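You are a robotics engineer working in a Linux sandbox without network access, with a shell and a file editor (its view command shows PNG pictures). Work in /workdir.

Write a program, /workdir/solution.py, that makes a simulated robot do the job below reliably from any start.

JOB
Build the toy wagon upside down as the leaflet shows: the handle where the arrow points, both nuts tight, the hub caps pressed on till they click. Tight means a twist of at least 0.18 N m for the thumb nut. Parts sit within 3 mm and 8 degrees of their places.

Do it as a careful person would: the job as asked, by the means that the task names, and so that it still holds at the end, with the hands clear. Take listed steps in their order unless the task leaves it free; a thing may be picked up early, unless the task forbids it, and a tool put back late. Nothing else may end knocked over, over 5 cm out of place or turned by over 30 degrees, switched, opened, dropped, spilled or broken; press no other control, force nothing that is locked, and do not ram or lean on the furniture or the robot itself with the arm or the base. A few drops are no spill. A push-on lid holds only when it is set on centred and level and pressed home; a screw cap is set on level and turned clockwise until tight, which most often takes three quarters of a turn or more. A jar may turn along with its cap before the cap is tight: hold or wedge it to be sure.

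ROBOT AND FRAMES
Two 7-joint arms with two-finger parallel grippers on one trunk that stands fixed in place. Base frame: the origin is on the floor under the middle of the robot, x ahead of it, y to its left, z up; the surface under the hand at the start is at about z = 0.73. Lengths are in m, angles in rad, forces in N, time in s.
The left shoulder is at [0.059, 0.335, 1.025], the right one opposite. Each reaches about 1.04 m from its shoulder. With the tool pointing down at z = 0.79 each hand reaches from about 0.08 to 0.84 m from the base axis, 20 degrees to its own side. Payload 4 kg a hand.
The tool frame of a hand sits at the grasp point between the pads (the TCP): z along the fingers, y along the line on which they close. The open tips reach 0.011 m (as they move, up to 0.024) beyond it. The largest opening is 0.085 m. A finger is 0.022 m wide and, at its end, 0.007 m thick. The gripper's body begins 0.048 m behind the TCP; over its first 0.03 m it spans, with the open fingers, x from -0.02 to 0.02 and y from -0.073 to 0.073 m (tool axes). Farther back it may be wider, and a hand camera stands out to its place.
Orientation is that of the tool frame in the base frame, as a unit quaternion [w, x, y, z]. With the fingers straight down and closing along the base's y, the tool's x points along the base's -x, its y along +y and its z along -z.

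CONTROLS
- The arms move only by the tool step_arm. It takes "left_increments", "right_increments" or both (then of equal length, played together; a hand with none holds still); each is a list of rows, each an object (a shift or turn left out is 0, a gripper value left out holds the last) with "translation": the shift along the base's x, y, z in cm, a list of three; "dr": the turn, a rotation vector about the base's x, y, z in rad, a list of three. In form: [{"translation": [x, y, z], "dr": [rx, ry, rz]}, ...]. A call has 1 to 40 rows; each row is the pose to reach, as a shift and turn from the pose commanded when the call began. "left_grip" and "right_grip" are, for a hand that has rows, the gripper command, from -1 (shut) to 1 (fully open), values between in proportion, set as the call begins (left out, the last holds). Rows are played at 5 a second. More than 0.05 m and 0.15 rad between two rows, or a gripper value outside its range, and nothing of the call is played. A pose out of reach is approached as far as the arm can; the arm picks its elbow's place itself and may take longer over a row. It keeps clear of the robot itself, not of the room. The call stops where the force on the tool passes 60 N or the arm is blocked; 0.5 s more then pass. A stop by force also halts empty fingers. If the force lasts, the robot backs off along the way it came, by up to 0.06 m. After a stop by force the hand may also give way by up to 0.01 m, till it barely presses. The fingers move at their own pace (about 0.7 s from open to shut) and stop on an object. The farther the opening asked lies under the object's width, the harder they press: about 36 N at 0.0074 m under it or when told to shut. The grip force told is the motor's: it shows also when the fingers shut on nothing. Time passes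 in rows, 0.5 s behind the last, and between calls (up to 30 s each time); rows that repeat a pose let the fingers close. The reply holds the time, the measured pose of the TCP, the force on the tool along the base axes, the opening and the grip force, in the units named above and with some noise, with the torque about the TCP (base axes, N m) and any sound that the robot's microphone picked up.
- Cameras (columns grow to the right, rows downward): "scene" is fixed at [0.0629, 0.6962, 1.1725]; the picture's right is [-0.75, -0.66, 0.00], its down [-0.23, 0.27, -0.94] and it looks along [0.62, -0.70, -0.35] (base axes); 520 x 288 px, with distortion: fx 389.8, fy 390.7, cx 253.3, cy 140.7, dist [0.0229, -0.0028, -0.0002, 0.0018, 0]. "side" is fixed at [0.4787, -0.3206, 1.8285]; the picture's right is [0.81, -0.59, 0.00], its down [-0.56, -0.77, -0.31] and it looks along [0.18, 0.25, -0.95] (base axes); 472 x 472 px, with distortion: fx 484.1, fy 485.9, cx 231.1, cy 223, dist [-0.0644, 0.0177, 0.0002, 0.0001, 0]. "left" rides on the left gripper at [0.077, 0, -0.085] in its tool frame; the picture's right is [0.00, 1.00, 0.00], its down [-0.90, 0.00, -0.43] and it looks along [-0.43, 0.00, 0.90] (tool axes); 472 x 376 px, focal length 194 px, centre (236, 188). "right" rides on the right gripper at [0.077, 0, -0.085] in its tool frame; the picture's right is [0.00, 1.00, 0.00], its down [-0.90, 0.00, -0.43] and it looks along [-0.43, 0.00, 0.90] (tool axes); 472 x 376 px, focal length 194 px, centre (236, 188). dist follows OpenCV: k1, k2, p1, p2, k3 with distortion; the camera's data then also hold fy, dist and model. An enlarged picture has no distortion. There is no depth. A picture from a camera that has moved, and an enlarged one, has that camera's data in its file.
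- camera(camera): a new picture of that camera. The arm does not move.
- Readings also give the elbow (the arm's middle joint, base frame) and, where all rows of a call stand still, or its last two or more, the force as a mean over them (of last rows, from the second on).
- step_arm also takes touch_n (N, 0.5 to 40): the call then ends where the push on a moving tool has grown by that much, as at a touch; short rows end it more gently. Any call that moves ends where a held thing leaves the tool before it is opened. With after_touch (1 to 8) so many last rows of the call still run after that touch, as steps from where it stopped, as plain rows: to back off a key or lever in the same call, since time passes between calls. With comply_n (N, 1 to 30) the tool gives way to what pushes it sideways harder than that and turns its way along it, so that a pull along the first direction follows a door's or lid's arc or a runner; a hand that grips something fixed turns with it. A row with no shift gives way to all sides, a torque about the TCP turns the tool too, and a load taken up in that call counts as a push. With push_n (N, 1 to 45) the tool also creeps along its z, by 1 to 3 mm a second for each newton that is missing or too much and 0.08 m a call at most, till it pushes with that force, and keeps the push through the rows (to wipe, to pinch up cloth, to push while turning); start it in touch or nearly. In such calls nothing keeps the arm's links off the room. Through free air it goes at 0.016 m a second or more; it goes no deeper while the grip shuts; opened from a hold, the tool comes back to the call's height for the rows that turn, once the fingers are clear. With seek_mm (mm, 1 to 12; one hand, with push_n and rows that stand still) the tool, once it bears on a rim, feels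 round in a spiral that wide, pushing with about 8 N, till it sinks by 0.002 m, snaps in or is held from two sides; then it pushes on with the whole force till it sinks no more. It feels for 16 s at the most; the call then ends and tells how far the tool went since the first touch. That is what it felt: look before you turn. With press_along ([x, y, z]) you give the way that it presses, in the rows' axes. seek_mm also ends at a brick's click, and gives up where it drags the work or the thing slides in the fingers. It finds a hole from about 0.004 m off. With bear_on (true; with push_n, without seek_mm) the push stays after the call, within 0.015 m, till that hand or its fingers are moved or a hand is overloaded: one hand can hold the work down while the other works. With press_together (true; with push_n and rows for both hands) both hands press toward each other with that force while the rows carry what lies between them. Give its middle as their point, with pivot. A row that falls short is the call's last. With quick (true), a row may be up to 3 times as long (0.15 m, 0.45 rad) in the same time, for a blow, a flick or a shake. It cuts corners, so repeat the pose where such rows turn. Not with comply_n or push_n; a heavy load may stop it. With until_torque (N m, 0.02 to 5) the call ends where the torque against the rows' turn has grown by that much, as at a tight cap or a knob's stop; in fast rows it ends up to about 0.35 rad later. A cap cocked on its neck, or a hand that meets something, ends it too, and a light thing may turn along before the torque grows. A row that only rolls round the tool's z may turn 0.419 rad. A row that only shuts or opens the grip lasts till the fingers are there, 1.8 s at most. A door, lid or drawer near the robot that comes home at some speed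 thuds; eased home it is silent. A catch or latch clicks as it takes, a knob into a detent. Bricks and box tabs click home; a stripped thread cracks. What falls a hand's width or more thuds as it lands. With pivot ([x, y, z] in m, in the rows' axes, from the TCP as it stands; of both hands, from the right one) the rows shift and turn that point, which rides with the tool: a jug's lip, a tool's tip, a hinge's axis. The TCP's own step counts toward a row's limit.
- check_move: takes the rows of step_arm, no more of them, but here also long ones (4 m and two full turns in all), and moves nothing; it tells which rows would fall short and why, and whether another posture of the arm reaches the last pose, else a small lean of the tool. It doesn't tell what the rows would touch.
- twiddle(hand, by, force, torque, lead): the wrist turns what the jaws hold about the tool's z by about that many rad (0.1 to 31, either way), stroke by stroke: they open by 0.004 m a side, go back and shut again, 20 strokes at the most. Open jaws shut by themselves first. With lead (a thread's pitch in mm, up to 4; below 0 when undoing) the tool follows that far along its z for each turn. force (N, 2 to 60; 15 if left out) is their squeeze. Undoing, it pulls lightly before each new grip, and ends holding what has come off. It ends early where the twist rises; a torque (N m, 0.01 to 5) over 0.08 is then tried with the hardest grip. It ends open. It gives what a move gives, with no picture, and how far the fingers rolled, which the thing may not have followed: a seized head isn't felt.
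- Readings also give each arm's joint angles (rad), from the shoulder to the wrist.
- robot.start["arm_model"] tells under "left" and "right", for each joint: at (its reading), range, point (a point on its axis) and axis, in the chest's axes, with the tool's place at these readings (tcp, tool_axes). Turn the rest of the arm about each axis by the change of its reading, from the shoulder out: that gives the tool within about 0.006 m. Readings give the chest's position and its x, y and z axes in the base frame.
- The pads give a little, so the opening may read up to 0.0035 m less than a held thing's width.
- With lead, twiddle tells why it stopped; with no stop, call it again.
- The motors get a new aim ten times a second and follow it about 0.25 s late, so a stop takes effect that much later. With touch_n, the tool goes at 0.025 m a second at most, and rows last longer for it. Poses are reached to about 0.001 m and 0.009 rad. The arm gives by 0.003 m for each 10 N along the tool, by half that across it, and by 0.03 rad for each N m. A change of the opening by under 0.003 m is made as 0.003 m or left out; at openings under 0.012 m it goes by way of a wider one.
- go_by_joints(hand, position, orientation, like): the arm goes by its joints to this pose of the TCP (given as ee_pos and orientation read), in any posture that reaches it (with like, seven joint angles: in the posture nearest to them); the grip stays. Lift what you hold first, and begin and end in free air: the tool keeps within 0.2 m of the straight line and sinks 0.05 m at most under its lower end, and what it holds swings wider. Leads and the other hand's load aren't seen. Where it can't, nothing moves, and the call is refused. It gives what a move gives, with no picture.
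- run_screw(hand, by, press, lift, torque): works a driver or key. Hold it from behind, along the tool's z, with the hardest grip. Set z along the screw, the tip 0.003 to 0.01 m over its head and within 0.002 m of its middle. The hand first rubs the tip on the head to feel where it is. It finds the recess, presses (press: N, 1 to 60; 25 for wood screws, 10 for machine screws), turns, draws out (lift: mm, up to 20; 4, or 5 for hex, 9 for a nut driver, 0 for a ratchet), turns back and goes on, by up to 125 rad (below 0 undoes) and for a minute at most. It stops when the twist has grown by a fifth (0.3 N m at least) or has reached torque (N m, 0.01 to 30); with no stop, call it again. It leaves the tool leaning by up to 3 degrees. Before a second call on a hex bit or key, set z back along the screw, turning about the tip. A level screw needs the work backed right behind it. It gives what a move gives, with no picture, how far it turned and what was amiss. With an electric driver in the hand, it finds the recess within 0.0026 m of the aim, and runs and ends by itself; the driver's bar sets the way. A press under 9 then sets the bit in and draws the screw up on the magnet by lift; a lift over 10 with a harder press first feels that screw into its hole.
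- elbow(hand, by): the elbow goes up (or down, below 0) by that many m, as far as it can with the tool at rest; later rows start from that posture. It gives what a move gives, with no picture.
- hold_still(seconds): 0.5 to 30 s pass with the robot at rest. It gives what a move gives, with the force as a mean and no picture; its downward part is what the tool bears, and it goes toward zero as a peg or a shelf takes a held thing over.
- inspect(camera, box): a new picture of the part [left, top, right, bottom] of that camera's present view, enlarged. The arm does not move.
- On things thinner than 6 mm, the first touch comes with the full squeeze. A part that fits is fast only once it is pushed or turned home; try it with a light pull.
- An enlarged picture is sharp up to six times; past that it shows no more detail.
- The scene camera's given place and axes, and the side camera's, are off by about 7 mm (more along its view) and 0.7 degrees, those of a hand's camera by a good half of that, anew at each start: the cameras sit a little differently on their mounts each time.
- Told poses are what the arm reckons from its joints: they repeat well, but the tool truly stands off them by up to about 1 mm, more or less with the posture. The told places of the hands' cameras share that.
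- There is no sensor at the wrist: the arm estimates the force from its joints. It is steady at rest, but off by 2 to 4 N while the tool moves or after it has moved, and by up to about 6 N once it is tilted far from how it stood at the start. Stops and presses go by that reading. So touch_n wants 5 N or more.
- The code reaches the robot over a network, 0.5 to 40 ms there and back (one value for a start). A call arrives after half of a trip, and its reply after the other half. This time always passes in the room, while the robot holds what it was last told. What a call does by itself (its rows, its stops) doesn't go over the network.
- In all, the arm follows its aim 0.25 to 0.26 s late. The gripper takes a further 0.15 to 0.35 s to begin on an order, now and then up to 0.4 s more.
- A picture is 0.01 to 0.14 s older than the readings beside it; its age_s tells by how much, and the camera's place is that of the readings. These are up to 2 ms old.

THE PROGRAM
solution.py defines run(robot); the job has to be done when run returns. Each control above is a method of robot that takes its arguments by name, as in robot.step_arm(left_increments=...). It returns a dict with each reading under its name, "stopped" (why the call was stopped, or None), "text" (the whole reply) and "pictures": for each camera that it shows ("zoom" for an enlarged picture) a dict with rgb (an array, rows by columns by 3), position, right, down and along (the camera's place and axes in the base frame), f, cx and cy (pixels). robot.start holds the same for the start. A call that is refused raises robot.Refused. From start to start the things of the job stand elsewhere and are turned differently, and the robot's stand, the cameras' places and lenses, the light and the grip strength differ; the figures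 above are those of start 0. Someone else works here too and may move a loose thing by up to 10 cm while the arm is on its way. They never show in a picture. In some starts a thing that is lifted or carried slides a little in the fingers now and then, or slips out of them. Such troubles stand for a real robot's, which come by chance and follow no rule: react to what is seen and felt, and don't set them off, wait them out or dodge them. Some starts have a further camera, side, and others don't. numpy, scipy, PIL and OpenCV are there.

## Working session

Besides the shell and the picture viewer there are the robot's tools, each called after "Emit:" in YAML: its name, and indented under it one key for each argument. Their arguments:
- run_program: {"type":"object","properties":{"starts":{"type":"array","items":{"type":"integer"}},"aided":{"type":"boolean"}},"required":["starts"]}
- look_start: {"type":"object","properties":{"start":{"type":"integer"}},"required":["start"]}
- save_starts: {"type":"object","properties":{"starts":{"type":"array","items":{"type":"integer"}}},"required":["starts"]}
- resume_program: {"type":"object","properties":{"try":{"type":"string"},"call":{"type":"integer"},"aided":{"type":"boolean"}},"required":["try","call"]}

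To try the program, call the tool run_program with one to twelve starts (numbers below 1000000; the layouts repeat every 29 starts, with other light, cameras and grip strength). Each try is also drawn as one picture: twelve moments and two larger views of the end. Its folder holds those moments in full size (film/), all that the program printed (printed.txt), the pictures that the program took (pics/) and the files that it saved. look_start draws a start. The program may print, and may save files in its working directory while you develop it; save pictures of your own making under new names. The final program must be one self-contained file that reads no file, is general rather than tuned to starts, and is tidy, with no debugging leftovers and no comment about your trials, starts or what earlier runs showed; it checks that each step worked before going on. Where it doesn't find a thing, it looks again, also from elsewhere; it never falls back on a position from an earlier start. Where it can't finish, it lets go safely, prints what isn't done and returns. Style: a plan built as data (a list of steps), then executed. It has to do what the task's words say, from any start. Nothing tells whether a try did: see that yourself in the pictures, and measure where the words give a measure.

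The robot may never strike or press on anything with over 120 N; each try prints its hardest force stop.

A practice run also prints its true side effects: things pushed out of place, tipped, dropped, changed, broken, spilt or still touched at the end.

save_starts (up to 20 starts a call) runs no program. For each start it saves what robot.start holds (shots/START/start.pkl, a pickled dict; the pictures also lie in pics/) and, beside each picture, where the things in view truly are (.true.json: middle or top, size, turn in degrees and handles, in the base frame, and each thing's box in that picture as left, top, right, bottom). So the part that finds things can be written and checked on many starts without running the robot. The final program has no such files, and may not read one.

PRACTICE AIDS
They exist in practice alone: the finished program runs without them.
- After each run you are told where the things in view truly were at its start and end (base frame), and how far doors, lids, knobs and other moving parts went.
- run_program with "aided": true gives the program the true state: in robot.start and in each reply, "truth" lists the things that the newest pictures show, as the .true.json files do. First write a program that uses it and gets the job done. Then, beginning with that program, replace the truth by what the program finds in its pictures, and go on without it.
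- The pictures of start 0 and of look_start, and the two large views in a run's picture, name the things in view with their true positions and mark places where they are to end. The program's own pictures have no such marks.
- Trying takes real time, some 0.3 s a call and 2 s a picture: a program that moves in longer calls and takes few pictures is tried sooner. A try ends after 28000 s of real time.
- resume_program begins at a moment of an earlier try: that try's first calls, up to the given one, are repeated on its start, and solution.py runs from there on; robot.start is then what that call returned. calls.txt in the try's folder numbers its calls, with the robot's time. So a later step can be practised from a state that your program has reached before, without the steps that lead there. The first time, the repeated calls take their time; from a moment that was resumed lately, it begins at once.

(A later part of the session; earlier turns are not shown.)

```bash
cd /workdir; cat dev/30_parts.py dev/40_arm.py
```

```text
# ---------------------------------------------------------------- the kit

TABLE, TABLE_EDGE, TABLE_SIDE = 0.73, 0.48, 0.58
DECK = 40 * MM                                   # top of the upturned bed over the table
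BOLT_X = {'rear': -70 * MM, 'front': 70 * MM}    # along the arrow from the bed's middle
BOLT_TOP = {'rear': 84 * MM, 'front': 96 * MM}
BEAM_HEIGHT, BEAM_END = 30 * MM, 64 * MM
AXLE_HEIGHT, AXLE_END, CAPPED_END = 18 * MM, 98 * MM, 102 * MM
SNAP = 2 * MM                                    # the last stretch of a cap's way, which takes force
HANDLE_HEIGHT, CROSSBAR_X = 11 * MM, 150 * MM
WASHER_HEIGHT = 4 * MM
PITCH, THREAD = 1 * MM, 6 * MM                   # a nut's way for one turn, and for all its turns
SIDES = {'left': 1, 'right': -1}
ARROW = MM * np.array([(35.57, 0, 40.5), (-0.33, 25.63, 40.5), (-0.33, 9.3, 40.5), (-35.02, 9.3, 40.5),
                       (-35.02, -9.3, 40.5), (-0.33, -9.3, 40.5), (-0.33, -25.63, 40.5)])


def mm_box(low, high):
    return Box(*mm(low, high))


def drum_cloud(radius, low, high):
    """Points on the surface of a cylinder along z."""
    ring = circle(1.0, 0.0, None, count=int(radius / MM * 1.5) + 8).points
    walls = [ring * radius + h * Z for h in np.linspace(low, high, int((high - low) / (4 * MM)) + 2)]
    faces = [ring * r + h * Z for r in np.arange(0, radius, 6 * MM) for h in (low, high)]
    return np.concatenate(walls + faces)


def bed_edges(eye):
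    return [line(a, b, np.cross(b - a, Z), 'light', count=16) for a, b in zip(ARROW, np.roll(ARROW, -1, axis=0))]


def beam_edges(eye):
    hole = circle(3.3 * MM, 28.4 * MM, 'light', -1, unit(eye)[2] > 0.8, count=24)
    return block_outline(*mm((-63.7, -11.8, 0.2), (63.7, 11.8, 29.7)), eye, 'warm') + [hole]


def handle_edges(eye):
    shaft = block_outline(*mm((-13.4, -12, 0), (140, 12, 10.7)), eye, 'warm')
    frame = Pose(vec(CROSSBAR_X, 0, 5.6 * MM), turn(np.pi / 2 * X))
    bar = lathe_outline(mm((5.6, -32.7), (5.6, 32.7)), frame.local(eye), 'red')
    bar = [edge._replace(facing=edge.facing & (np.abs(edge.points[:, 2]) > 15 * MM)) for edge in bar]
    hole = circle(3.23 * MM, 10.7 * MM, 'light', -1, count=24)
    return [edge for edge in shaft if edge.points[:, 0].min() < 0.13] + placed(bar, frame) + [hole]


def washer_edges(eye):
    hole = circle(3.6 * MM, 2 * MM + np.sign(eye[2]) * 1.5 * MM, None, count=24)
    return ragged(lathe_outline(mm((11.2, 0.6), (11.2, 3.4)), eye, None) + [hole], 0.3 * MM)


def nut_edges(eye):
    hole = circle(3.17 * MM, 14.8 * MM * (eye[2] > 0), None, count=32)
    return ragged(lathe_outline(mm((13.55, 4.6), (13.55, 14.8)), eye, None), 0.35 * MM) + [hole]


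def wheel_edges(eye):
    hub = circle(21.05 * MM, 8.08 * MM * np.sign(eye[2]), 'light', 1, abs(unit(eye)[2]) > 0.12, count=72)
    return lathe_outline(mm((25.88, -9), (28.93, -6.47), (28.93, 6.47), (25.88, 9)), eye, 'light', -1) + [hub]


def cap_edges(eye):
    hole = circle(4.5 * MM, 0, 'red', -1, unit(eye)[2] < -0.2, count=24)
    return ragged(lathe_outline(mm((10.94, 0), (10.94, 14.1), (10.05, 15.7), (5, 18)), eye, None) + [hole], 0.1 * MM)


def rack_edges(eye):
    sides = block_outline(*mm((-60, -25.5, 0), (60, 25.5, 10.3)), eye, 'warm')[:4]
    return sides + block_outline(*mm((-60, -20, 0), (60, 20, 3)), eye, 'warm', 3 * MM)[4:8]


def stand_edges(eye):
    return block_outline(*mm((-44.6, -19.3, 0), (44.6, 19.3, 2.5)), eye, 'warm', 3 * MM)


class Kind:
    """A sort of thing: its edges, its bulk (for round parts their radius and extent along z),
    and the tilts about its x at which it can come to lie, the likeliest first."""

    def __init__(self, name, edges=None, boxes=(), drum=None, tilts=(0.0,), middle=None, spacing=5 * MM):
        self.name, self.edges, self.drum, self.tilts = name, edges, drum and vec(*drum) * MM, tilts
        if drum:
            radius, low, high = self.drum
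            self.boxes = [Box(vec(-radius, -radius, low), vec(radius, radius, high))]
            self.cloud = drum_cloud(*self.drum)
        else:
            self.boxes = list(boxes)
            self.cloud = np.concatenate([box.surface(spacing) for box in boxes])
        self.middle = (self.boxes[0].low + self.boxes[0].high) / 2 if middle is None else middle
        self.radius = np.linalg.norm(self.cloud - self.middle, axis=1).max()

    def resting(self, spot, tilt, yaw, floor=TABLE):
        """The pose in which it lies on a floor with its middle over a spot."""
        R = turn(yaw * Z) @ turn(tilt * X)
        return Pose(vec(*(spot[:2] - R[:2] @ self.middle), floor - (self.cloud @ R[2]).min()), R)


BED = Kind('bed', bed_edges, [mm_box((-110, -60, 0), (110, 60, 40)),
                              mm_box((-73, -3, 40), (-67, 3, 84)), mm_box((67, -3, 40), (73, 3, 96))], middle=DECK * Z)
BEAM = Kind('beam', beam_edges, [mm_box((-64, -12, 0), (64, 12, 30)), mm_box((-98, -4, 14), (98, 4, 22)),
                                 mm_box((14, -10, 30), (19, 10, 35)), mm_box((-19, -10, 30), (-14, 10, 35))],
            tilts=(0, np.pi / 2))
HANDLE = Kind('handle', handle_edges, [mm_box((-13, -12, 0), (150, 12, 11)), mm_box((144, -33, 0), (156, 33, 12))])
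WASHER = Kind('washer', washer_edges, drum=(11.3, 0, 4), tilts=(0, 0.37))
NUT = Kind('nut', nut_edges, drum=(13.8, 0, 15))
WHEEL = Kind('wheel', wheel_edges, drum=(29, -9, 9), tilts=(np.pi / 2, 0, 0.45, 1.0))
CAP = Kind('cap', cap_edges, drum=(11, 0, 18), tilts=(0, np.pi, np.pi / 2))
RACK = Kind('rack', rack_edges, [mm_box((-60, -26, 0), (60, 26, 5)),
                                 mm_box((-60, 18, 5), (60, 26, 11)), mm_box((-60, -26, 5), (60, -18, 11))])
STAND = Kind('stand', stand_edges, [mm_box((-45, -20, 0), (45, 20, 4)), mm_box((-45, -6, 4), (45, 6, 8))], spacing=2.5 * MM)
LEAFLET = Kind('leaflet', None, [Box(vec(0, -0.2, 0), vec(0.004, 0.2, 0.28), Pose(R=turn(0.5 * Y)))])


class Thing:
    def __init__(self, kind, pose, seed=None):
        self.kind, self.pose, self.seed = kind, pose, seed   # the last is the patch by which it was found

    middle = property(lambda self: self.pose.at(self.kind.middle))
    cloud = property(lambda self: self.pose.at(self.kind.cloud))
    boxes = property(lambda self: [box.moved(self.pose) for box in self.kind.boxes])


class Step(namedtuple('Step', 'kind end side', defaults=(None,))):
    """One part to be fitted: at the rear or the front of the bed and, on an axle, left or right."""

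    def __str__(self):
        return ' '.join(word for word in (self.end, self.side, self.kind.name) if word)

    @property
    def slot(self):
        """Where the part ends, in the bed's frame; its z points out along the bolt or axle."""
        x = BOLT_X[self.end]
        if self.side:
            out = SIDES[self.side] * Y
            apart = BEAM_END + (9.3 if self.kind is WHEEL else 20.2) * MM
            return Pose(vec(x, 0, DECK + AXLE_HEIGHT) + apart * out, np.stack([Z, np.cross(out, Z), out], axis=1))
        deck = DECK + BEAM_HEIGHT + HANDLE_HEIGHT * (self.end == 'front')
        height = {BEAM: DECK, HANDLE: DECK + BEAM_HEIGHT, WASHER: deck, NUT: deck + WASHER_HEIGHT}[self.kind]
        return upright(vec(x, 0, height), np.pi / 2 * (self.kind is BEAM))

    @property
    def travel(self):
        """How far the part goes from first meeting its bolt or axle to its place."""
        if self.side:
            return AXLE_END - abs(self.slot.p[1]) - self.kind.drum[1]
        return BOLT_TOP[self.end] - self.slot.p[2]

    @property
    def drop(self):
        """How far short of its place the part is let go; a washer leaves no room for fingers there."""
        return 8 * MM * (self.kind is WASHER)


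ENDS = ('rear', 'front')
PLAN = ([Step(BEAM, end) for end in ENDS]
        + [Step(HANDLE, 'front')]
        + [Step(WASHER, end) for end in ENDS]
        + [Step(NUT, end) for end in ENDS]
        + [Step(WHEEL, end, side) for end in ENDS for side in SIDES]
        + [Step(CAP, end, side) for end in ENDS for side in SIDES])


# ---------------------------------------------------------------- the arms

UPPER_ARM, FOREARM, WRIST = 0.421, 0.314, 0.309   # the last from the wrist to the grasp point
REACH = 0.724                   # farthest from shoulder to wrist
OPEN, PAD = 85 * MM, 11 * MM    # widest opening; half a finger's width
FINGERS_DOWN = np.diag([1.0, -1.0, -1.0])
HAND_CAMERA = Pose(vec(0.077, 0, -0.085), np.array([[0, -0.9026, -0.4305], [1, 0, 0], [0, -0.4305, 0.9026]]))


class Trouble(Exception):
    """A step did not go as it should; it may be tried again after a new look."""


def tool_axes(heading, lean=0.0, bank=0.0):
    """Tool axes with the camera toward heading; lean raises the camera, bank tips the fingers sideways."""
    return turn(heading * Z) @ turn(bank * X) @ turn(-lean * Y) @ FINGERS_DOWN


def tip_depth(opening):
    """How far the finger tips reach beyond the grasp point."""
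    return np.sqrt(0.0571 ** 2 - (opening / 2 - 0.0048) ** 2) - 0.0325


def finger_boxes(opening):
    tip, y = tip_depth(opening), opening / 2
    parts = [(PAD, y, y + 0.0075, tip - 0.01, tip), (PAD, y, y + 0.011, tip - 0.038, tip - 0.01),
             (0.0135, y + 0.003, y + 0.026, tip - 0.06, tip - 0.037), (0.02, y, y + 0.036, -0.05, tip - 0.058)]
    return [Box(vec(-x, s * y0, z0), vec(x, s * y1, z1)) for x, y0, y1, z0, z1 in parts for s in (1, -1)]


PALM = mm_box((-20, -73, -100), (20, 73, -48))
HAND_BOXES = [PALM, mm_box((-58, -45, -300), (45, 45, -85)), mm_box((40, -14, -125), (105, 14, -83)),
              mm_box((0, -50, -195), (90, 50, -150))]


def clearance(tool, opening, cloud):
    """The least gap between the hand and a cloud of points or, but for the finger tips, the table."""
    boxes = finger_boxes(opening) + HAND_BOXES
    lowest = [tool.at(box.corners())[:, 2].min() - TABLE for box in (boxes[:2] + boxes[4:])]
    if min(lowest[:2]) < 0:
        return -1.0
    near = tool.local(cloud)
    near = near[np.all((near > (-0.09, -0.11, -0.33)) & (near < (0.135, 0.11, 0.055)), axis=1)]
    gaps = [box.distance(near).min() for box in boxes] if len(near) else []
    return min(gaps + [min(lowest[2:]) - 5 * MM, 0.03])


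class Arm:
    """One arm with its gripper and its camera."""

    def __init__(self, cell, name):
        self.cell, self.name, self.side = cell, name, SIDES[name]
        self.shoulder = vec(0.059, 0.335 * self.side, 1.025)
        self.park = Pose(vec(0.515, 0.3 * self.side, 1.04), tool_axes(0, 0.47))
        self.lens = View(cell.robot.start['pictures'][name])   # serves to foresee what the camera will show
        self.mount, self.gain, self.calibrated = np.zeros(6), np.ones(3), False
        self.home = None  # joint angles when parked
        self.load = None  # the part in the fingers, posed in the tool's frame
        self.source = None  # where that part was taken from
        self.bias = np.zeros(3)  # how far off this arm's camera sees the wagon when parked

    def reading(self, name):
        return self.cell.readings[f'{self.name}_{name}']

    @property
    def pose(self):
        w, x, y, z = self.reading('orientation')
        return Pose(self.reading('ee_pos'), Rotation.from_quat([x, y, z, w]).as_matrix())

    @property
    def opening(self):
        return self.reading('grip_width')

    @property
    def force(self):
        return vec(*self.reading('ft_force'))

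    @property
    def cloud(self):
        return np.concatenate([box.moved(self.pose).surface(12 * MM) for box in finger_boxes(self.opening) + HAND_BOXES])

    def attitude(self, pose):
        """Heading, lean and bank of the tool; the heading is counted within the wrist's range."""
        middle = bearing(pose.p - WRIST * pose.z - self.shoulder)
        heading = middle + wrap(bearing(pose.y) + np.pi / 2 - middle)
        bank = -np.arcsin(np.clip(pose.y[2], -1, 1))
        x = pose.x @ tool_axes(heading, 0, bank)
        return vec(heading, np.arctan2(-x[2], x[0]), bank)

    def wrist_joints(self, pose):
        """Roll, bend and twist of the wrist at a pose, with the elbow up and a little out."""
        to_wrist = pose.p - WRIST * pose.z - self.shoulder
        span, along = norm(to_wrist), unit(to_wrist)
        hinge = turn(-0.25 * self.side * along) @ unit(np.cross(Z, along))
        dip = np.arccos(np.clip((span ** 2 + FOREARM ** 2 - UPPER_ARM ** 2) / (2 * span * FOREARM), -1, 1))
        forearm = turn(dip * hinge) @ along
        bend = unit(np.cross(forearm, pose.z))
        return (np.arctan2(np.cross(hinge, bend) @ forearm, hinge @ bend), angle_between(forearm, pose.z),
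                np.arctan2(bend @ pose.x, -bend @ pose.y))

    def ease(self, pose):
        """How easily the arm takes a pose: 1 at best, below 0 if it can't."""
        wrist = pose.p - WRIST * pose.z
        span = norm(wrist - self.shoulder)
        if not 0.3 < span < REACH:
            return -1.0
        roll, bend, twist = self.wrist_joints(pose)
        return min(1.0, (REACH - span) / 0.03, (self.side * wrist[1] + 0.08) / 0.08,
                   (1.25 - angle_between(pose.z, -Z)) / 0.2, (2.2 - abs(roll)) / 0.4,
                   (bend - 0.2) / 0.2, (1.95 - bend) / 0.2, (2.6 - abs(twist)) / 0.4)

    def path(self, start, end, spacing):
        """Poses from start to end, at most spacing apart, that keep the wrist within its range and a little bent."""
        first, last = self.attitude(start), self.attitude(end)
        if norm(rotvec(end.R @ start.R.T)) < 0.3:
            last[0] = first[0] + wrap(last[0] - first[0])
        for dip in (0.0, 0.2, 0.4):
            count = int(max(norm(end.p - start.p) / spacing, (norm(last - first) + 2 * dip) / 0.11)) + 1
            poses = [Pose(start.p + t * (end.p - start.p), tool_axes(*(first + t * (last - first) - 4 * t * (1 - t) * dip * Y)))
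                     for t in np.arange(1, count + 1) / count]
            if abs(last[0] - first[0]) < 0.8 or min(self.wrist_joints(pose)[1] for pose in poses) > 0.18:
                break
        return poses

    def is_at(self, pose):
        return norm(self.pose.p - pose.p) < 5 * MM and norm(rotvec(self.pose.R @ pose.R.T)) < 0.05

    def rows(self, poses):
        start = self.pose
        return {f'{self.name}_increments': [
            {'translation': list(100 * (pose.p - start.p)), 'dr': list(rotvec(pose.R @ start.R.T))} for pose in poses]}

    def play(self, poses, grip=None, **options):
        if grip is not None:
            options[f'{self.name}_grip'] = float(np.clip(2 * grip / OPEN - 1, -1, 1))
        return self.cell.call('step_arm', **self.rows(poses), **options)

    def move(self, target, speed=0.2):
        """Goes straight to a pose, and raises Trouble if it doesn't get there."""
        for _ in range(4):
            poses = self.path(self.pose, target, speed / 5)
            stopped = self.play(poses[:39] + poses[:39][-1:])['stopped']
            if stopped:
                raise Trouble(f'the {self.name} arm was {stopped}')
            if self.is_at(target):
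                return
            if len(poses) < 40:
                self.cell.call('elbow', hand=self.name, by=0.15)
        raise Trouble(f'the {self.name} arm did not get to its pose')

    def creep(self, *targets, touch=8.0, step=4 * MM):
        """Goes slowly, and so more exactly, through some poses; tells whether a touch stopped it twice."""
        poses = [pose for start, end in zip((self.pose,) + targets, targets) for pose in self.path(start, end, step)]
        for _ in range(2):
            if not self.play(poses + poses[-1:], touch_n=touch)['stopped']:
                return False
            poses = poses[np.argmin([norm(pose.p - self.pose.p) for pose in poses]):]
        return True

    def straighten(self):
        """Parks the arm, from free air, in the posture it first had there; its elbow wanders as it works."""
        joints = vec(*self.reading('joint angles'))
        if self.home is None:
            self.home = joints
        elif np.abs(joints - self.home).max() > 0.25:
            x, y, z, w = Rotation.from_matrix(self.park.R).as_quat()
            self.cell.call('go_by_joints', hand=self.name, position=list(self.park.p),
                           orientation=[w, x, y, z], like=list(self.home))

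    def grip(self, opening):
        self.play([self.pose] * 6, grip=opening)

    def look(self, points=None, box=None, margin=8 * MM):
        """An enlarged picture of some points, or of a box in the camera's view."""
        if box is None:
            self.lens.camera = self.pose * HAND_CAMERA
            pixels = self.lens.project(points)
            pad = margin * self.lens.scale(points.mean(axis=0)) + 4
            low, high = pixels.min(axis=0) - pad, pixels.max(axis=0) + pad
            span = np.clip(np.max((high - low) / self.lens.size), 1 / 6, 1) * self.lens.size
            low = np.clip((low + high - span) / 2, 0, self.lens.size - span)
            box = [*low, *(low + span)]
        reply = self.cell.robot.inspect(camera=self.name, box=[int(round(b)) for b in box])
        return View(reply['pictures']['zoom'], self.mount, self.gain)

    def aimed_at(self, point, heading, lean, distance, up=0.6, side=0.0):
        """The tool pose whose camera sees a point at a distance, up and side radians off the tool's z."""
        R = tool_axes(heading, lean)
        ray = R @ unit(vec(-np.sin(up), np.tan(side), np.cos(up)))
        return Pose(point - distance * ray - R @ HAND_CAMERA.p, R)
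```

```bash
cd /workdir; cat dev/50_cell.py dev/60_survey.py
```

```text
# ---------------------------------------------------------------- the work cell

ON_TABLE = vec(6 * MM, 6 * MM, 0.4 * MM, 0.004, 0.004, 0.1)   # how far off a thing on the table may be
LEANING = vec(6 * MM, 6 * MM, 3 * MM, 0.1, 0.1, 0.1)          # the same for one that may lean on something
GOOD_FIT = 0.62                                               # least share of edge points that must agree


def gap_to(thing, cloud, enough=0.03):
    """The least gap between a thing and a cloud of points, up to enough."""
    near = cloud[np.linalg.norm(cloud - thing.middle, axis=1) < thing.kind.radius + enough]
    return min([box.distance(near).min() for box in thing.boxes if len(near)] + [enough])


class Cell:
    """The robot, and what it knows of the things on the table."""

    def __init__(self, robot):
        self.robot, self.readings = robot, robot.start
        self.arms = [Arm(self, name) for name in SIDES]
        self.bed = None
        self.things = []   # loose parts and fixtures
        self.fitted = []   # steps whose part is on the wagon
        self.fast = set()  # steps whose nut was felt to be tight, or whose cap was heard to click
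        self.clicks = 0

    def call(self, name, **arguments):
        try:
            self.readings = getattr(self.robot, name)(**arguments)
        except self.robot.Refused as refusal:
            raise Trouble(f'the robot refused: {refusal}') from None
        self.clicks += any(word in str(self.readings.get('heard')) for word in ('snap', 'click'))
        for arm in self.arms:
            if arm.load and (arm.opening < 4 * MM or 'left the tool' in str(self.readings['stopped'])):
                kind, arm.load = arm.load.kind, None
                raise Trouble(f'the {kind.name} slipped out of the fingers')
        return self.readings

    def other(self, arm):
        return self.arms[arm is self.arms[0]]

    def wagon(self):
        return [Thing(BED, self.bed)] + [Thing(step.kind, self.bed * step.slot) for step in self.fitted] if self.bed else []

    def cloud(self, but=None):
        return np.concatenate([np.zeros((1, 3))] + [thing.cloud for thing in self.wagon() + self.things if thing is not but])

    def room(self, arm, tool, cloud):
        """The least gap that the hand and its load would have at a pose."""
        gap = clearance(tool, arm.opening, cloud)
        if arm.load:
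            load = Thing(arm.load.kind, tool * arm.load.pose)
            gap = min(gap, gap_to(load, cloud), load.cloud[:, 2].min() - TABLE)
        return gap

    def travel(self, arm, target):
        """Goes up, across and down to a pose, no higher than it takes to clear everything."""
        cloud, start = np.concatenate([self.cloud(), self.other(arm).cloud]), arm.pose
        for height in np.arange(min(start.p[2], target.p[2]), 1.1, 0.01):
            up, over = (pose.shifted(max(height - pose.p[2], 0) * Z) for pose in (start, target))
            if all(self.room(arm, pose, cloud) > 10 * MM for pose in [up] + arm.path(up, over, 0.012)):
                break
        if up.p[2] > start.p[2]:
            arm.move(up, 0.1)
        arm.move(over)
        if over.p[2] > target.p[2]:
            arm.move(target, 0.1)

    def park(self, arm):
        if not arm.is_at(arm.park):
            self.travel(arm, arm.park)
        arm.straighten()

    def screens(self, arm, tool):
        """What may hide things from the hand's camera."""
        boxes = finger_boxes(arm.opening) + [PALM] + (arm.load.boxes if arm.load else [])
        return [box.grown(1.5 * MM).moved(tool) for box in boxes]

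    def neighbours(self, thing):
        """The bulk of the other things that stand near a thing."""
        others = [other for other in self.wagon() + self.things
                  if (other.kind is thing.kind) * 0.012 <= norm(other.middle - thing.middle) < other.kind.radius + 0.12]
        return [box for other in others for box in other.boxes]

    def in_sight(self, arm, tool, points, boxes):
        """The share of points that the hand's camera would show from a tool pose, past some boxes."""
        arm.lens.camera, arm.lens.screens = tool * HAND_CAMERA, self.screens(arm, tool) + boxes
        return float(np.mean(arm.lens.shows(points)))

    def picture(self, arm, points, margin, boxes=()):
        view = arm.look(points, margin=margin)
        view.screens = self.screens(arm, arm.pose) + list(boxes)
        return view


def flat(pose):
    """The nearest pose that stands on the table."""
    return upright(vec(*pose.p[:2], TABLE), pose.yaw)


def own_spread(kind, spread, R=np.eye(3)):
    """How far a part may be off along and about its own axes, from a spread along the axes that R takes it to.
    A round part's turn about its axis can't be seen, so it is not fitted."""
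    spread = np.sqrt(spread.reshape(2, 3) ** 2 @ R ** 2).ravel()
    return spread * (1, 1, 1, 1, 1, 1e-3) if kind.drum is not None else spread


def lying_spread(kind, pose):
    return own_spread(kind, LEANING if kind is WHEEL or abs(np.sin(2 * angle_between(pose.z, Z))) > 0.06 else ON_TABLE, pose.R)


def outline_points(shape, pose):
    return pose.at(np.concatenate([edge.points for edge in shape(Z)]))


# Views of the arrow that tell a camera's mount error: heading, lean, up and side, for the left hand.
CALIBRATION = [(0.35, 0.3, 0.1, 0.45), (0.35, 0.0, 0.55, 0.45), (-0.8, 0.3, 0.55, -0.45),
               (-1.57, 0.7, 0.1, -0.45), (-2.4, 0.0, 0.1, -0.45), (-2.4, 0.0, 0.55, 0.0)]
APART = [vec(x, 0, z) for z in (0, 0.02, 0.04) for x in (0, -0.02, -0.04, -0.06)]


def calibrate(cell, arm):
    """Finds how the hand's camera truly sits on its mount, from several views of the bed's arrow."""
    views, matches = [], []
    for heading, lean, up, side in CALIBRATION:
        tool = arm.aimed_at(cell.bed.at(DECK * Z), heading * arm.side, lean, 0.2, up, side * arm.side)
        tool = next((pose for pose in (tool.shifted(shift) for shift in APART)
                     if arm.ease(pose) > 0 and cell.room(arm, pose, cell.cloud()) > 20 * MM), None)
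        if tool is None:
            continue
        cell.travel(arm, tool)
        view = cell.picture(arm, cell.bed.at(ARROW), 18 * MM)
        fit = fit_shape([view], bed_edges, cell.bed, vec(0.01, 0.01, 0.01, 0.02, 0.02, 0.05), 18 * MM)
        if fit.support > 0.7 and fit.count > 60:
            views.append(view)
            matches.append(match_edges(view, bed_edges, fit.pose, 3))
    if len(views) < 5:
        raise Trouble(f'the {arm.name} camera got too few views of the arrow')

    def bed_at(x):
        return cell.bed.nudged(vec(x[6], x[7], 0, 0, 0, x[8]))

    def errors(x):
        own = x[9:].reshape(-1, 4)   # each view's own small shift, and its glare
        return np.concatenate([misfit(view, match, bed_at(x), glare, view.told.nudged(x[:6]).shifted(shift)) * match.found
                               for view, match, (*shift, glare) in zip(views, matches, own)]
                              + [0.7 * (own / vec(0.3 * MM, 0.3 * MM, 0.3 * MM, GLARE)).ravel()])

    x = least_squares(errors, np.zeros(9 + 4 * len(views)), x_scale='jac', loss='soft_l1').x
    if np.abs(x[9:].reshape(-1, 4)[:, :3]).max() > 2.5 * MM:
        raise Trouble('the bed moved while it was being looked at')
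    arm.mount, arm.calibrated, cell.bed = x[:6], True, bed_at(x)


# ---------------------------------------------------------------- finding things

# How a kind of thing shows from above: its colour, the length and width of that patch, and how many there are.
Look = namedtuple('Look', 'kind colour length width stock')
# A patch of a thing's colour: how full it is, whose camera saw it, where the ray through it meets the table,
# and the direction of its length.
Seed = namedtuple('Seed', 'strength arm spot yaw')

BED_LOOK = Look(BED, 'arrow', 70 * MM, 28 * MM, 1)
LOOKS = [Look(WHEEL, 'black', 62 * MM, 62 * MM, 4), Look(HANDLE, 'wood', 156 * MM, 25 * MM, 1),
         Look(BEAM, 'wood', 132 * MM, 27 * MM, 2), Look(CAP, 'red', 22 * MM, 22 * MM, 4),
         Look(RACK, 'warm', 120 * MM, 52 * MM, 2), Look(STAND, 'warm', 90 * MM, 39 * MM, 1),
         Look(NUT, 'warm', 27 * MM, 27 * MM, 2), Look(WASHER, 'ring', 22 * MM, 22 * MM, 2)]
LOOKOUTS = [vec(0.1, -0.13, 0), vec(0.15, 0.1, 0), vec(-0.07, 0.08, 0)]   # from where the left hand parks
SURE_FIT = 0.7


def rings(rgb, radius):
    """For each pixel, how much it looks like the middle of a ring: an even face, unlike its hole and its surroundings."""
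    def around(share):
        return np.stack([cv2.warpAffine(rgb, np.column_stack([np.eye(2), share * radius * way]), rgb.shape[1::-1])
                         for way in circle(1.0, 0.0, None, count=12).points[:, :2]])

    face = around(0.6).mean(axis=0)
    hole, uneven, outside = (np.linalg.norm(around(share) - face, axis=-1) for share in (0.2, 0.6, 1.35))
    rim = np.tanh(np.minimum(outside[:6], outside[6:]) / 20).mean(axis=0)
    return 2 * rim * np.tanh(hole.mean(axis=0) / 50) / (1 + uneven.mean(axis=0) / 15)


def overview(arm):
    """A wide picture of the table, and masks of the colours in it."""
    left = 56 + 35 * arm.side
    view = arm.look(box=[left, 0, left + 360, 287])
    pixels = np.stack(np.meshgrid(*map(np.arange, view.size)), axis=-1)
    x, y, _ = np.moveaxis(view.on_level(pixels, TABLE), -1, 0)
    table = (x > TABLE_EDGE - 0.02) & (np.abs(y) < TABLE_SIDE)
    table &= ~view.covered([box.grown(2 * MM).moved(arm.pose) for box in finger_boxes(arm.opening)])
    balance = 150 / np.median(view.rgb[table], axis=0)
    arm.gain = arm.gain * balance
    rgb = cv2.GaussianBlur(view.rgb * balance.astype(np.float32), (0, 0), 0.6)
    hue, saturation, value = cv2.split(cv2.cvtColor(rgb, cv2.COLOR_RGB2HSV))
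    vivid = (saturation > 0.28) & (saturation * value > 20)
    warm, green = vivid & (hue > 14) & (hue < 68), vivid & (hue > 90) & (hue < 180)
    deck = cv2.morphologyEx(green.astype(np.uint8), cv2.MORPH_CLOSE, np.ones((35, 35), np.uint8)) > 0
    masks = {'arrow': deck & ~vivid & (value > 130), 'black': (saturation < 0.4) & (value < 62), 'wood': warm & (value > 150),
             'red': vivid & ((hue < 14) | (hue > 335)), 'warm': warm,
             'ring': rings(rgb, WASHER.drum[0] * view.f / (view.camera.p[2] - TABLE)) * ~cv2.dilate(green.astype(np.uint8), None).astype(bool)}
    return view, {colour: mask * table for colour, mask in masks.items()}


def seeds(arm, view, mask, look):
    """The patches in a mask that fill the outline of a kind of thing, and not the band round it."""
    scale = view.f / (view.camera.p[2] - TABLE - 0.015)
    reach = int((0.55 * look.length + 0.012) * scale)
    u, v = np.mgrid[-reach:reach + 1, -reach:reach + 1][::-1] / scale
    ways = [level(angle)[:2] for angle in np.arange(36 if look.length > look.width else 1) * np.pi / 36]
    scores = []
    for c, s in ways:
        box = np.maximum(np.abs(u * c + v * s) - look.length / 2, np.abs(v * c - u * s) - look.width / 2)
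        out = box if len(ways) > 1 else np.hypot(u, v) - look.width / 2
        inside, band = out < 0, (out > 0) & (out < 9 * MM)
        kernel = inside / inside.sum() - band / band.sum()
        scores.append(mask if look.colour == 'ring' else
                      cv2.filter2D(mask.astype(np.float32), -1, kernel, borderType=cv2.BORDER_CONSTANT))
    best, apart = cv2.GaussianBlur(np.max(scores, axis=0), (0, 0), 1), int(look.width * scale) | 1
    found = []
    for row, column in np.argwhere((best > 0.2) & (best == cv2.dilate(best, np.ones((apart, apart), np.uint8)))):
        way = ways[np.argmax([score[row, column] for score in scores])]
        spot, along = view.on_level(vec(column, row) + [(0, 0), way], TABLE)
        found.append(Seed(best[row, column] - 0.5 * norm((spot - view.camera.p)[:2]), arm, spot, bearing(along - spot)))
    return found


def identify(cell, seed, kind):
    """Looks closely at a seed; returns the thing of that kind if it is there, however it lies, or None."""
    eye = (seed.arm.pose * HAND_CAMERA).p

    def on_ray(height):
        return seed.spot + (eye - seed.spot) * (height - seed.spot[2]) / (eye[2] - seed.spot[2])

    def shape(eye):
        if kind is BEAM:   # a flank that is seen at a glancing angle shows black
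            eye = kind.middle + np.where(np.abs(eye) > 0.25 * norm(eye), eye, 0)
        return ragged(kind.edges(eye), (0.3 * MM + 0.006 * kind.radius) * (kind is not BED))

    shelves = [box for thing in cell.wagon() + cell.things if kind in HOLDS and thing.kind in (BED, RACK, STAND)
               for box in thing.boxes if box.high[2] <= DECK]
    floor = TABLE + max((box.high[2] for box in shelves if box.distance(on_ray(TABLE + box.high[2])) < MM), default=0)
    groups = []
    for tilt in kind.tilts:
        if kind.drum is None:
            fans = [seed.yaw + end + np.arange(-3, 4) * 0.04 for end in (0, np.pi)]
        else:
            fans = np.arange(36).reshape(6, 6) * np.pi / 18 if np.sin(tilt) > 0.1 else [[0.0]]
        spot = on_ray(kind.resting(seed.spot, tilt, 0, floor).at(kind.middle)[2])
        groups += [[kind.resting(spot, tilt, yaw, floor) for yaw in fan] for fan in fans]
    points = np.concatenate([outline_points(kind.edges, pose) for group in groups for pose in group[::6]])
    view = cell.picture(seed.arm, points, 10 * MM, [] if kind is BED else cell.neighbours(Thing(kind, groups[0][0])))
    priors = [slide_to_edges(view, shape, group, 6 * MM + 0.06 * max(np.ptp(points, axis=0))) for group in groups]
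    fit = max((fit_shape([view], shape, prior, lying_spread(kind, prior), 0) for prior in priors),
              key=lambda fit: fit.merit + 16 * (abs(fit.pose.z[2] - np.cos(kind.tilts[0])) < 0.02))
    askew = fit_shape([view], shape, fit.pose, own_spread(kind, LEANING, fit.pose.R), 0)
    fit = askew if askew.support > max(fit.support + 0.1, 0.85) else fit
    return Thing(kind, fit.pose, seed) if fit.support > SURE_FIT and fit.count > 30 else None


def find_leaflet(views):
    """The leaflet stands behind the parts, its foot a long, straight, bright edge; returns a list of it, or none."""
    poses = [upright(vec(x, y, TABLE), yaw) for x, y, yaw in
             product(np.arange(0.8, 1.02, 0.004), np.arange(-0.15, 0.16, 0.03), np.arange(-0.3, 0.31, 0.02))]
    foot = np.stack([np.linspace(vec(side, -0.2, 0), vec(side, 0.2, 0), 40) for side in (4 * MM, -4 * MM)])
    points, steps = np.stack([pose.at(foot) for pose in poses], axis=1), []
    for view in views:
        paper, table = view.sample('light', view.project(points))
        steps.append(np.tanh((paper - table) / 30) * view.shows(points[0]))
    scores = np.max(steps, axis=0).mean(axis=1)
    return [Thing(LEAFLET, poses[scores.argmax()])] if scores.max() > 0.55 else []


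def locate_bed(cell, sights):
    """Finds the bed's arrow with each camera, and notes by how much the two disagree; tells whether it did."""
    seen = {}
    for arm, (view, masks) in sights.items():
        for seed in sorted(seeds(arm, view, masks['arrow'], BED_LOOK), key=lambda seed: -seed.strength)[:2]:
            bed = identify(cell, seed, BED)
            if bed:
                seen[arm] = bed.pose
                break
    if seen:
        cell.bed = flat(upright(np.mean([pose.p - arm.bias for arm, pose in seen.items()], axis=0),
                                bearing(sum(pose.x for pose in seen.values()))))
    for arm, pose in seen.items():
        arm.bias = pose.p - cell.bed.p
    return bool(seen)


def missing(cell, look):
    return look.stock - sum(thing.kind is look.kind for thing in cell.wagon() + cell.things)


def locate_things(cell, sights, look, known):
    """Adds the things of one kind to the cell; those that show just as before need no closer look."""
    explained = [box.grown(3 * MM) for thing in cell.wagon() + cell.things for box in thing.boxes
                 if thing.kind is not BED and {thing.kind, look.kind} not in ({STAND, WASHER}, {RACK, WHEEL})]
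    patches = [seed for arm, (view, masks) in sights.items()
               for seed in seeds(arm, view, masks[look.colour] * ~view.covered(explained), look)]
    for seed in sorted(patches, key=lambda seed: -seed.strength)[:3 * look.stock + 2]:
        eye = sights[seed.arm][0].camera.p
        taken = [box for thing in cell.things if thing.kind is look.kind for box in thing.boxes]
        if missing(cell, look) > 0 and not any(box.grown(3 * MM).hides(eye, seed.spot) for box in taken):
            same = [thing for thing in known if thing.kind is look.kind and thing.seed and thing.seed.arm is seed.arm
                    and norm(thing.seed.spot - seed.spot) < 3 * MM and abs(np.sin(thing.seed.yaw - seed.yaw)) < 0.1]
            thing = same[0] if same else identify(cell, seed, look.kind)
            cell.things += [thing] if thing else []


def lookouts(cell):
    """Brings both hands to one lookout after the other, the first being where they park."""
    for arm in cell.arms:
        cell.park(arm)
    yield
    for shift in LOOKOUTS:
        for arm in cell.arms:
            arm.move(arm.park.shifted(shift * (1, arm.side, 1)))
        yield


def survey(cell):
    """Finds the bed and the things on the table from the parked hands, and from other places while one is missing."""
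    looks = LOOKS if all(arm.calibrated for arm in cell.arms) else []
    known, bed_found = cell.things, False
    for count, _ in enumerate(lookouts(cell)):
        sights = {arm: overview(arm) for arm in cell.arms}
        if count == 0:
            cell.things = [thing for thing in known if thing.kind is LEAFLET]
        if not any(thing.kind is LEAFLET for thing in cell.things):
            cell.things += find_leaflet([view for view, _ in sights.values()])
        bed_found = bed_found or locate_bed(cell, sights)
        for look in looks:
            if missing(cell, look) > 0:
                locate_things(cell, sights, look, known)
        if bed_found and cell.things and not any(missing(cell, look) > 0 for look in looks if look.kind in HOLDS):
            break
    for arm in cell.arms:
        cell.park(arm)
    if not bed_found:
        raise Trouble("the bed's arrow is not in sight")
```

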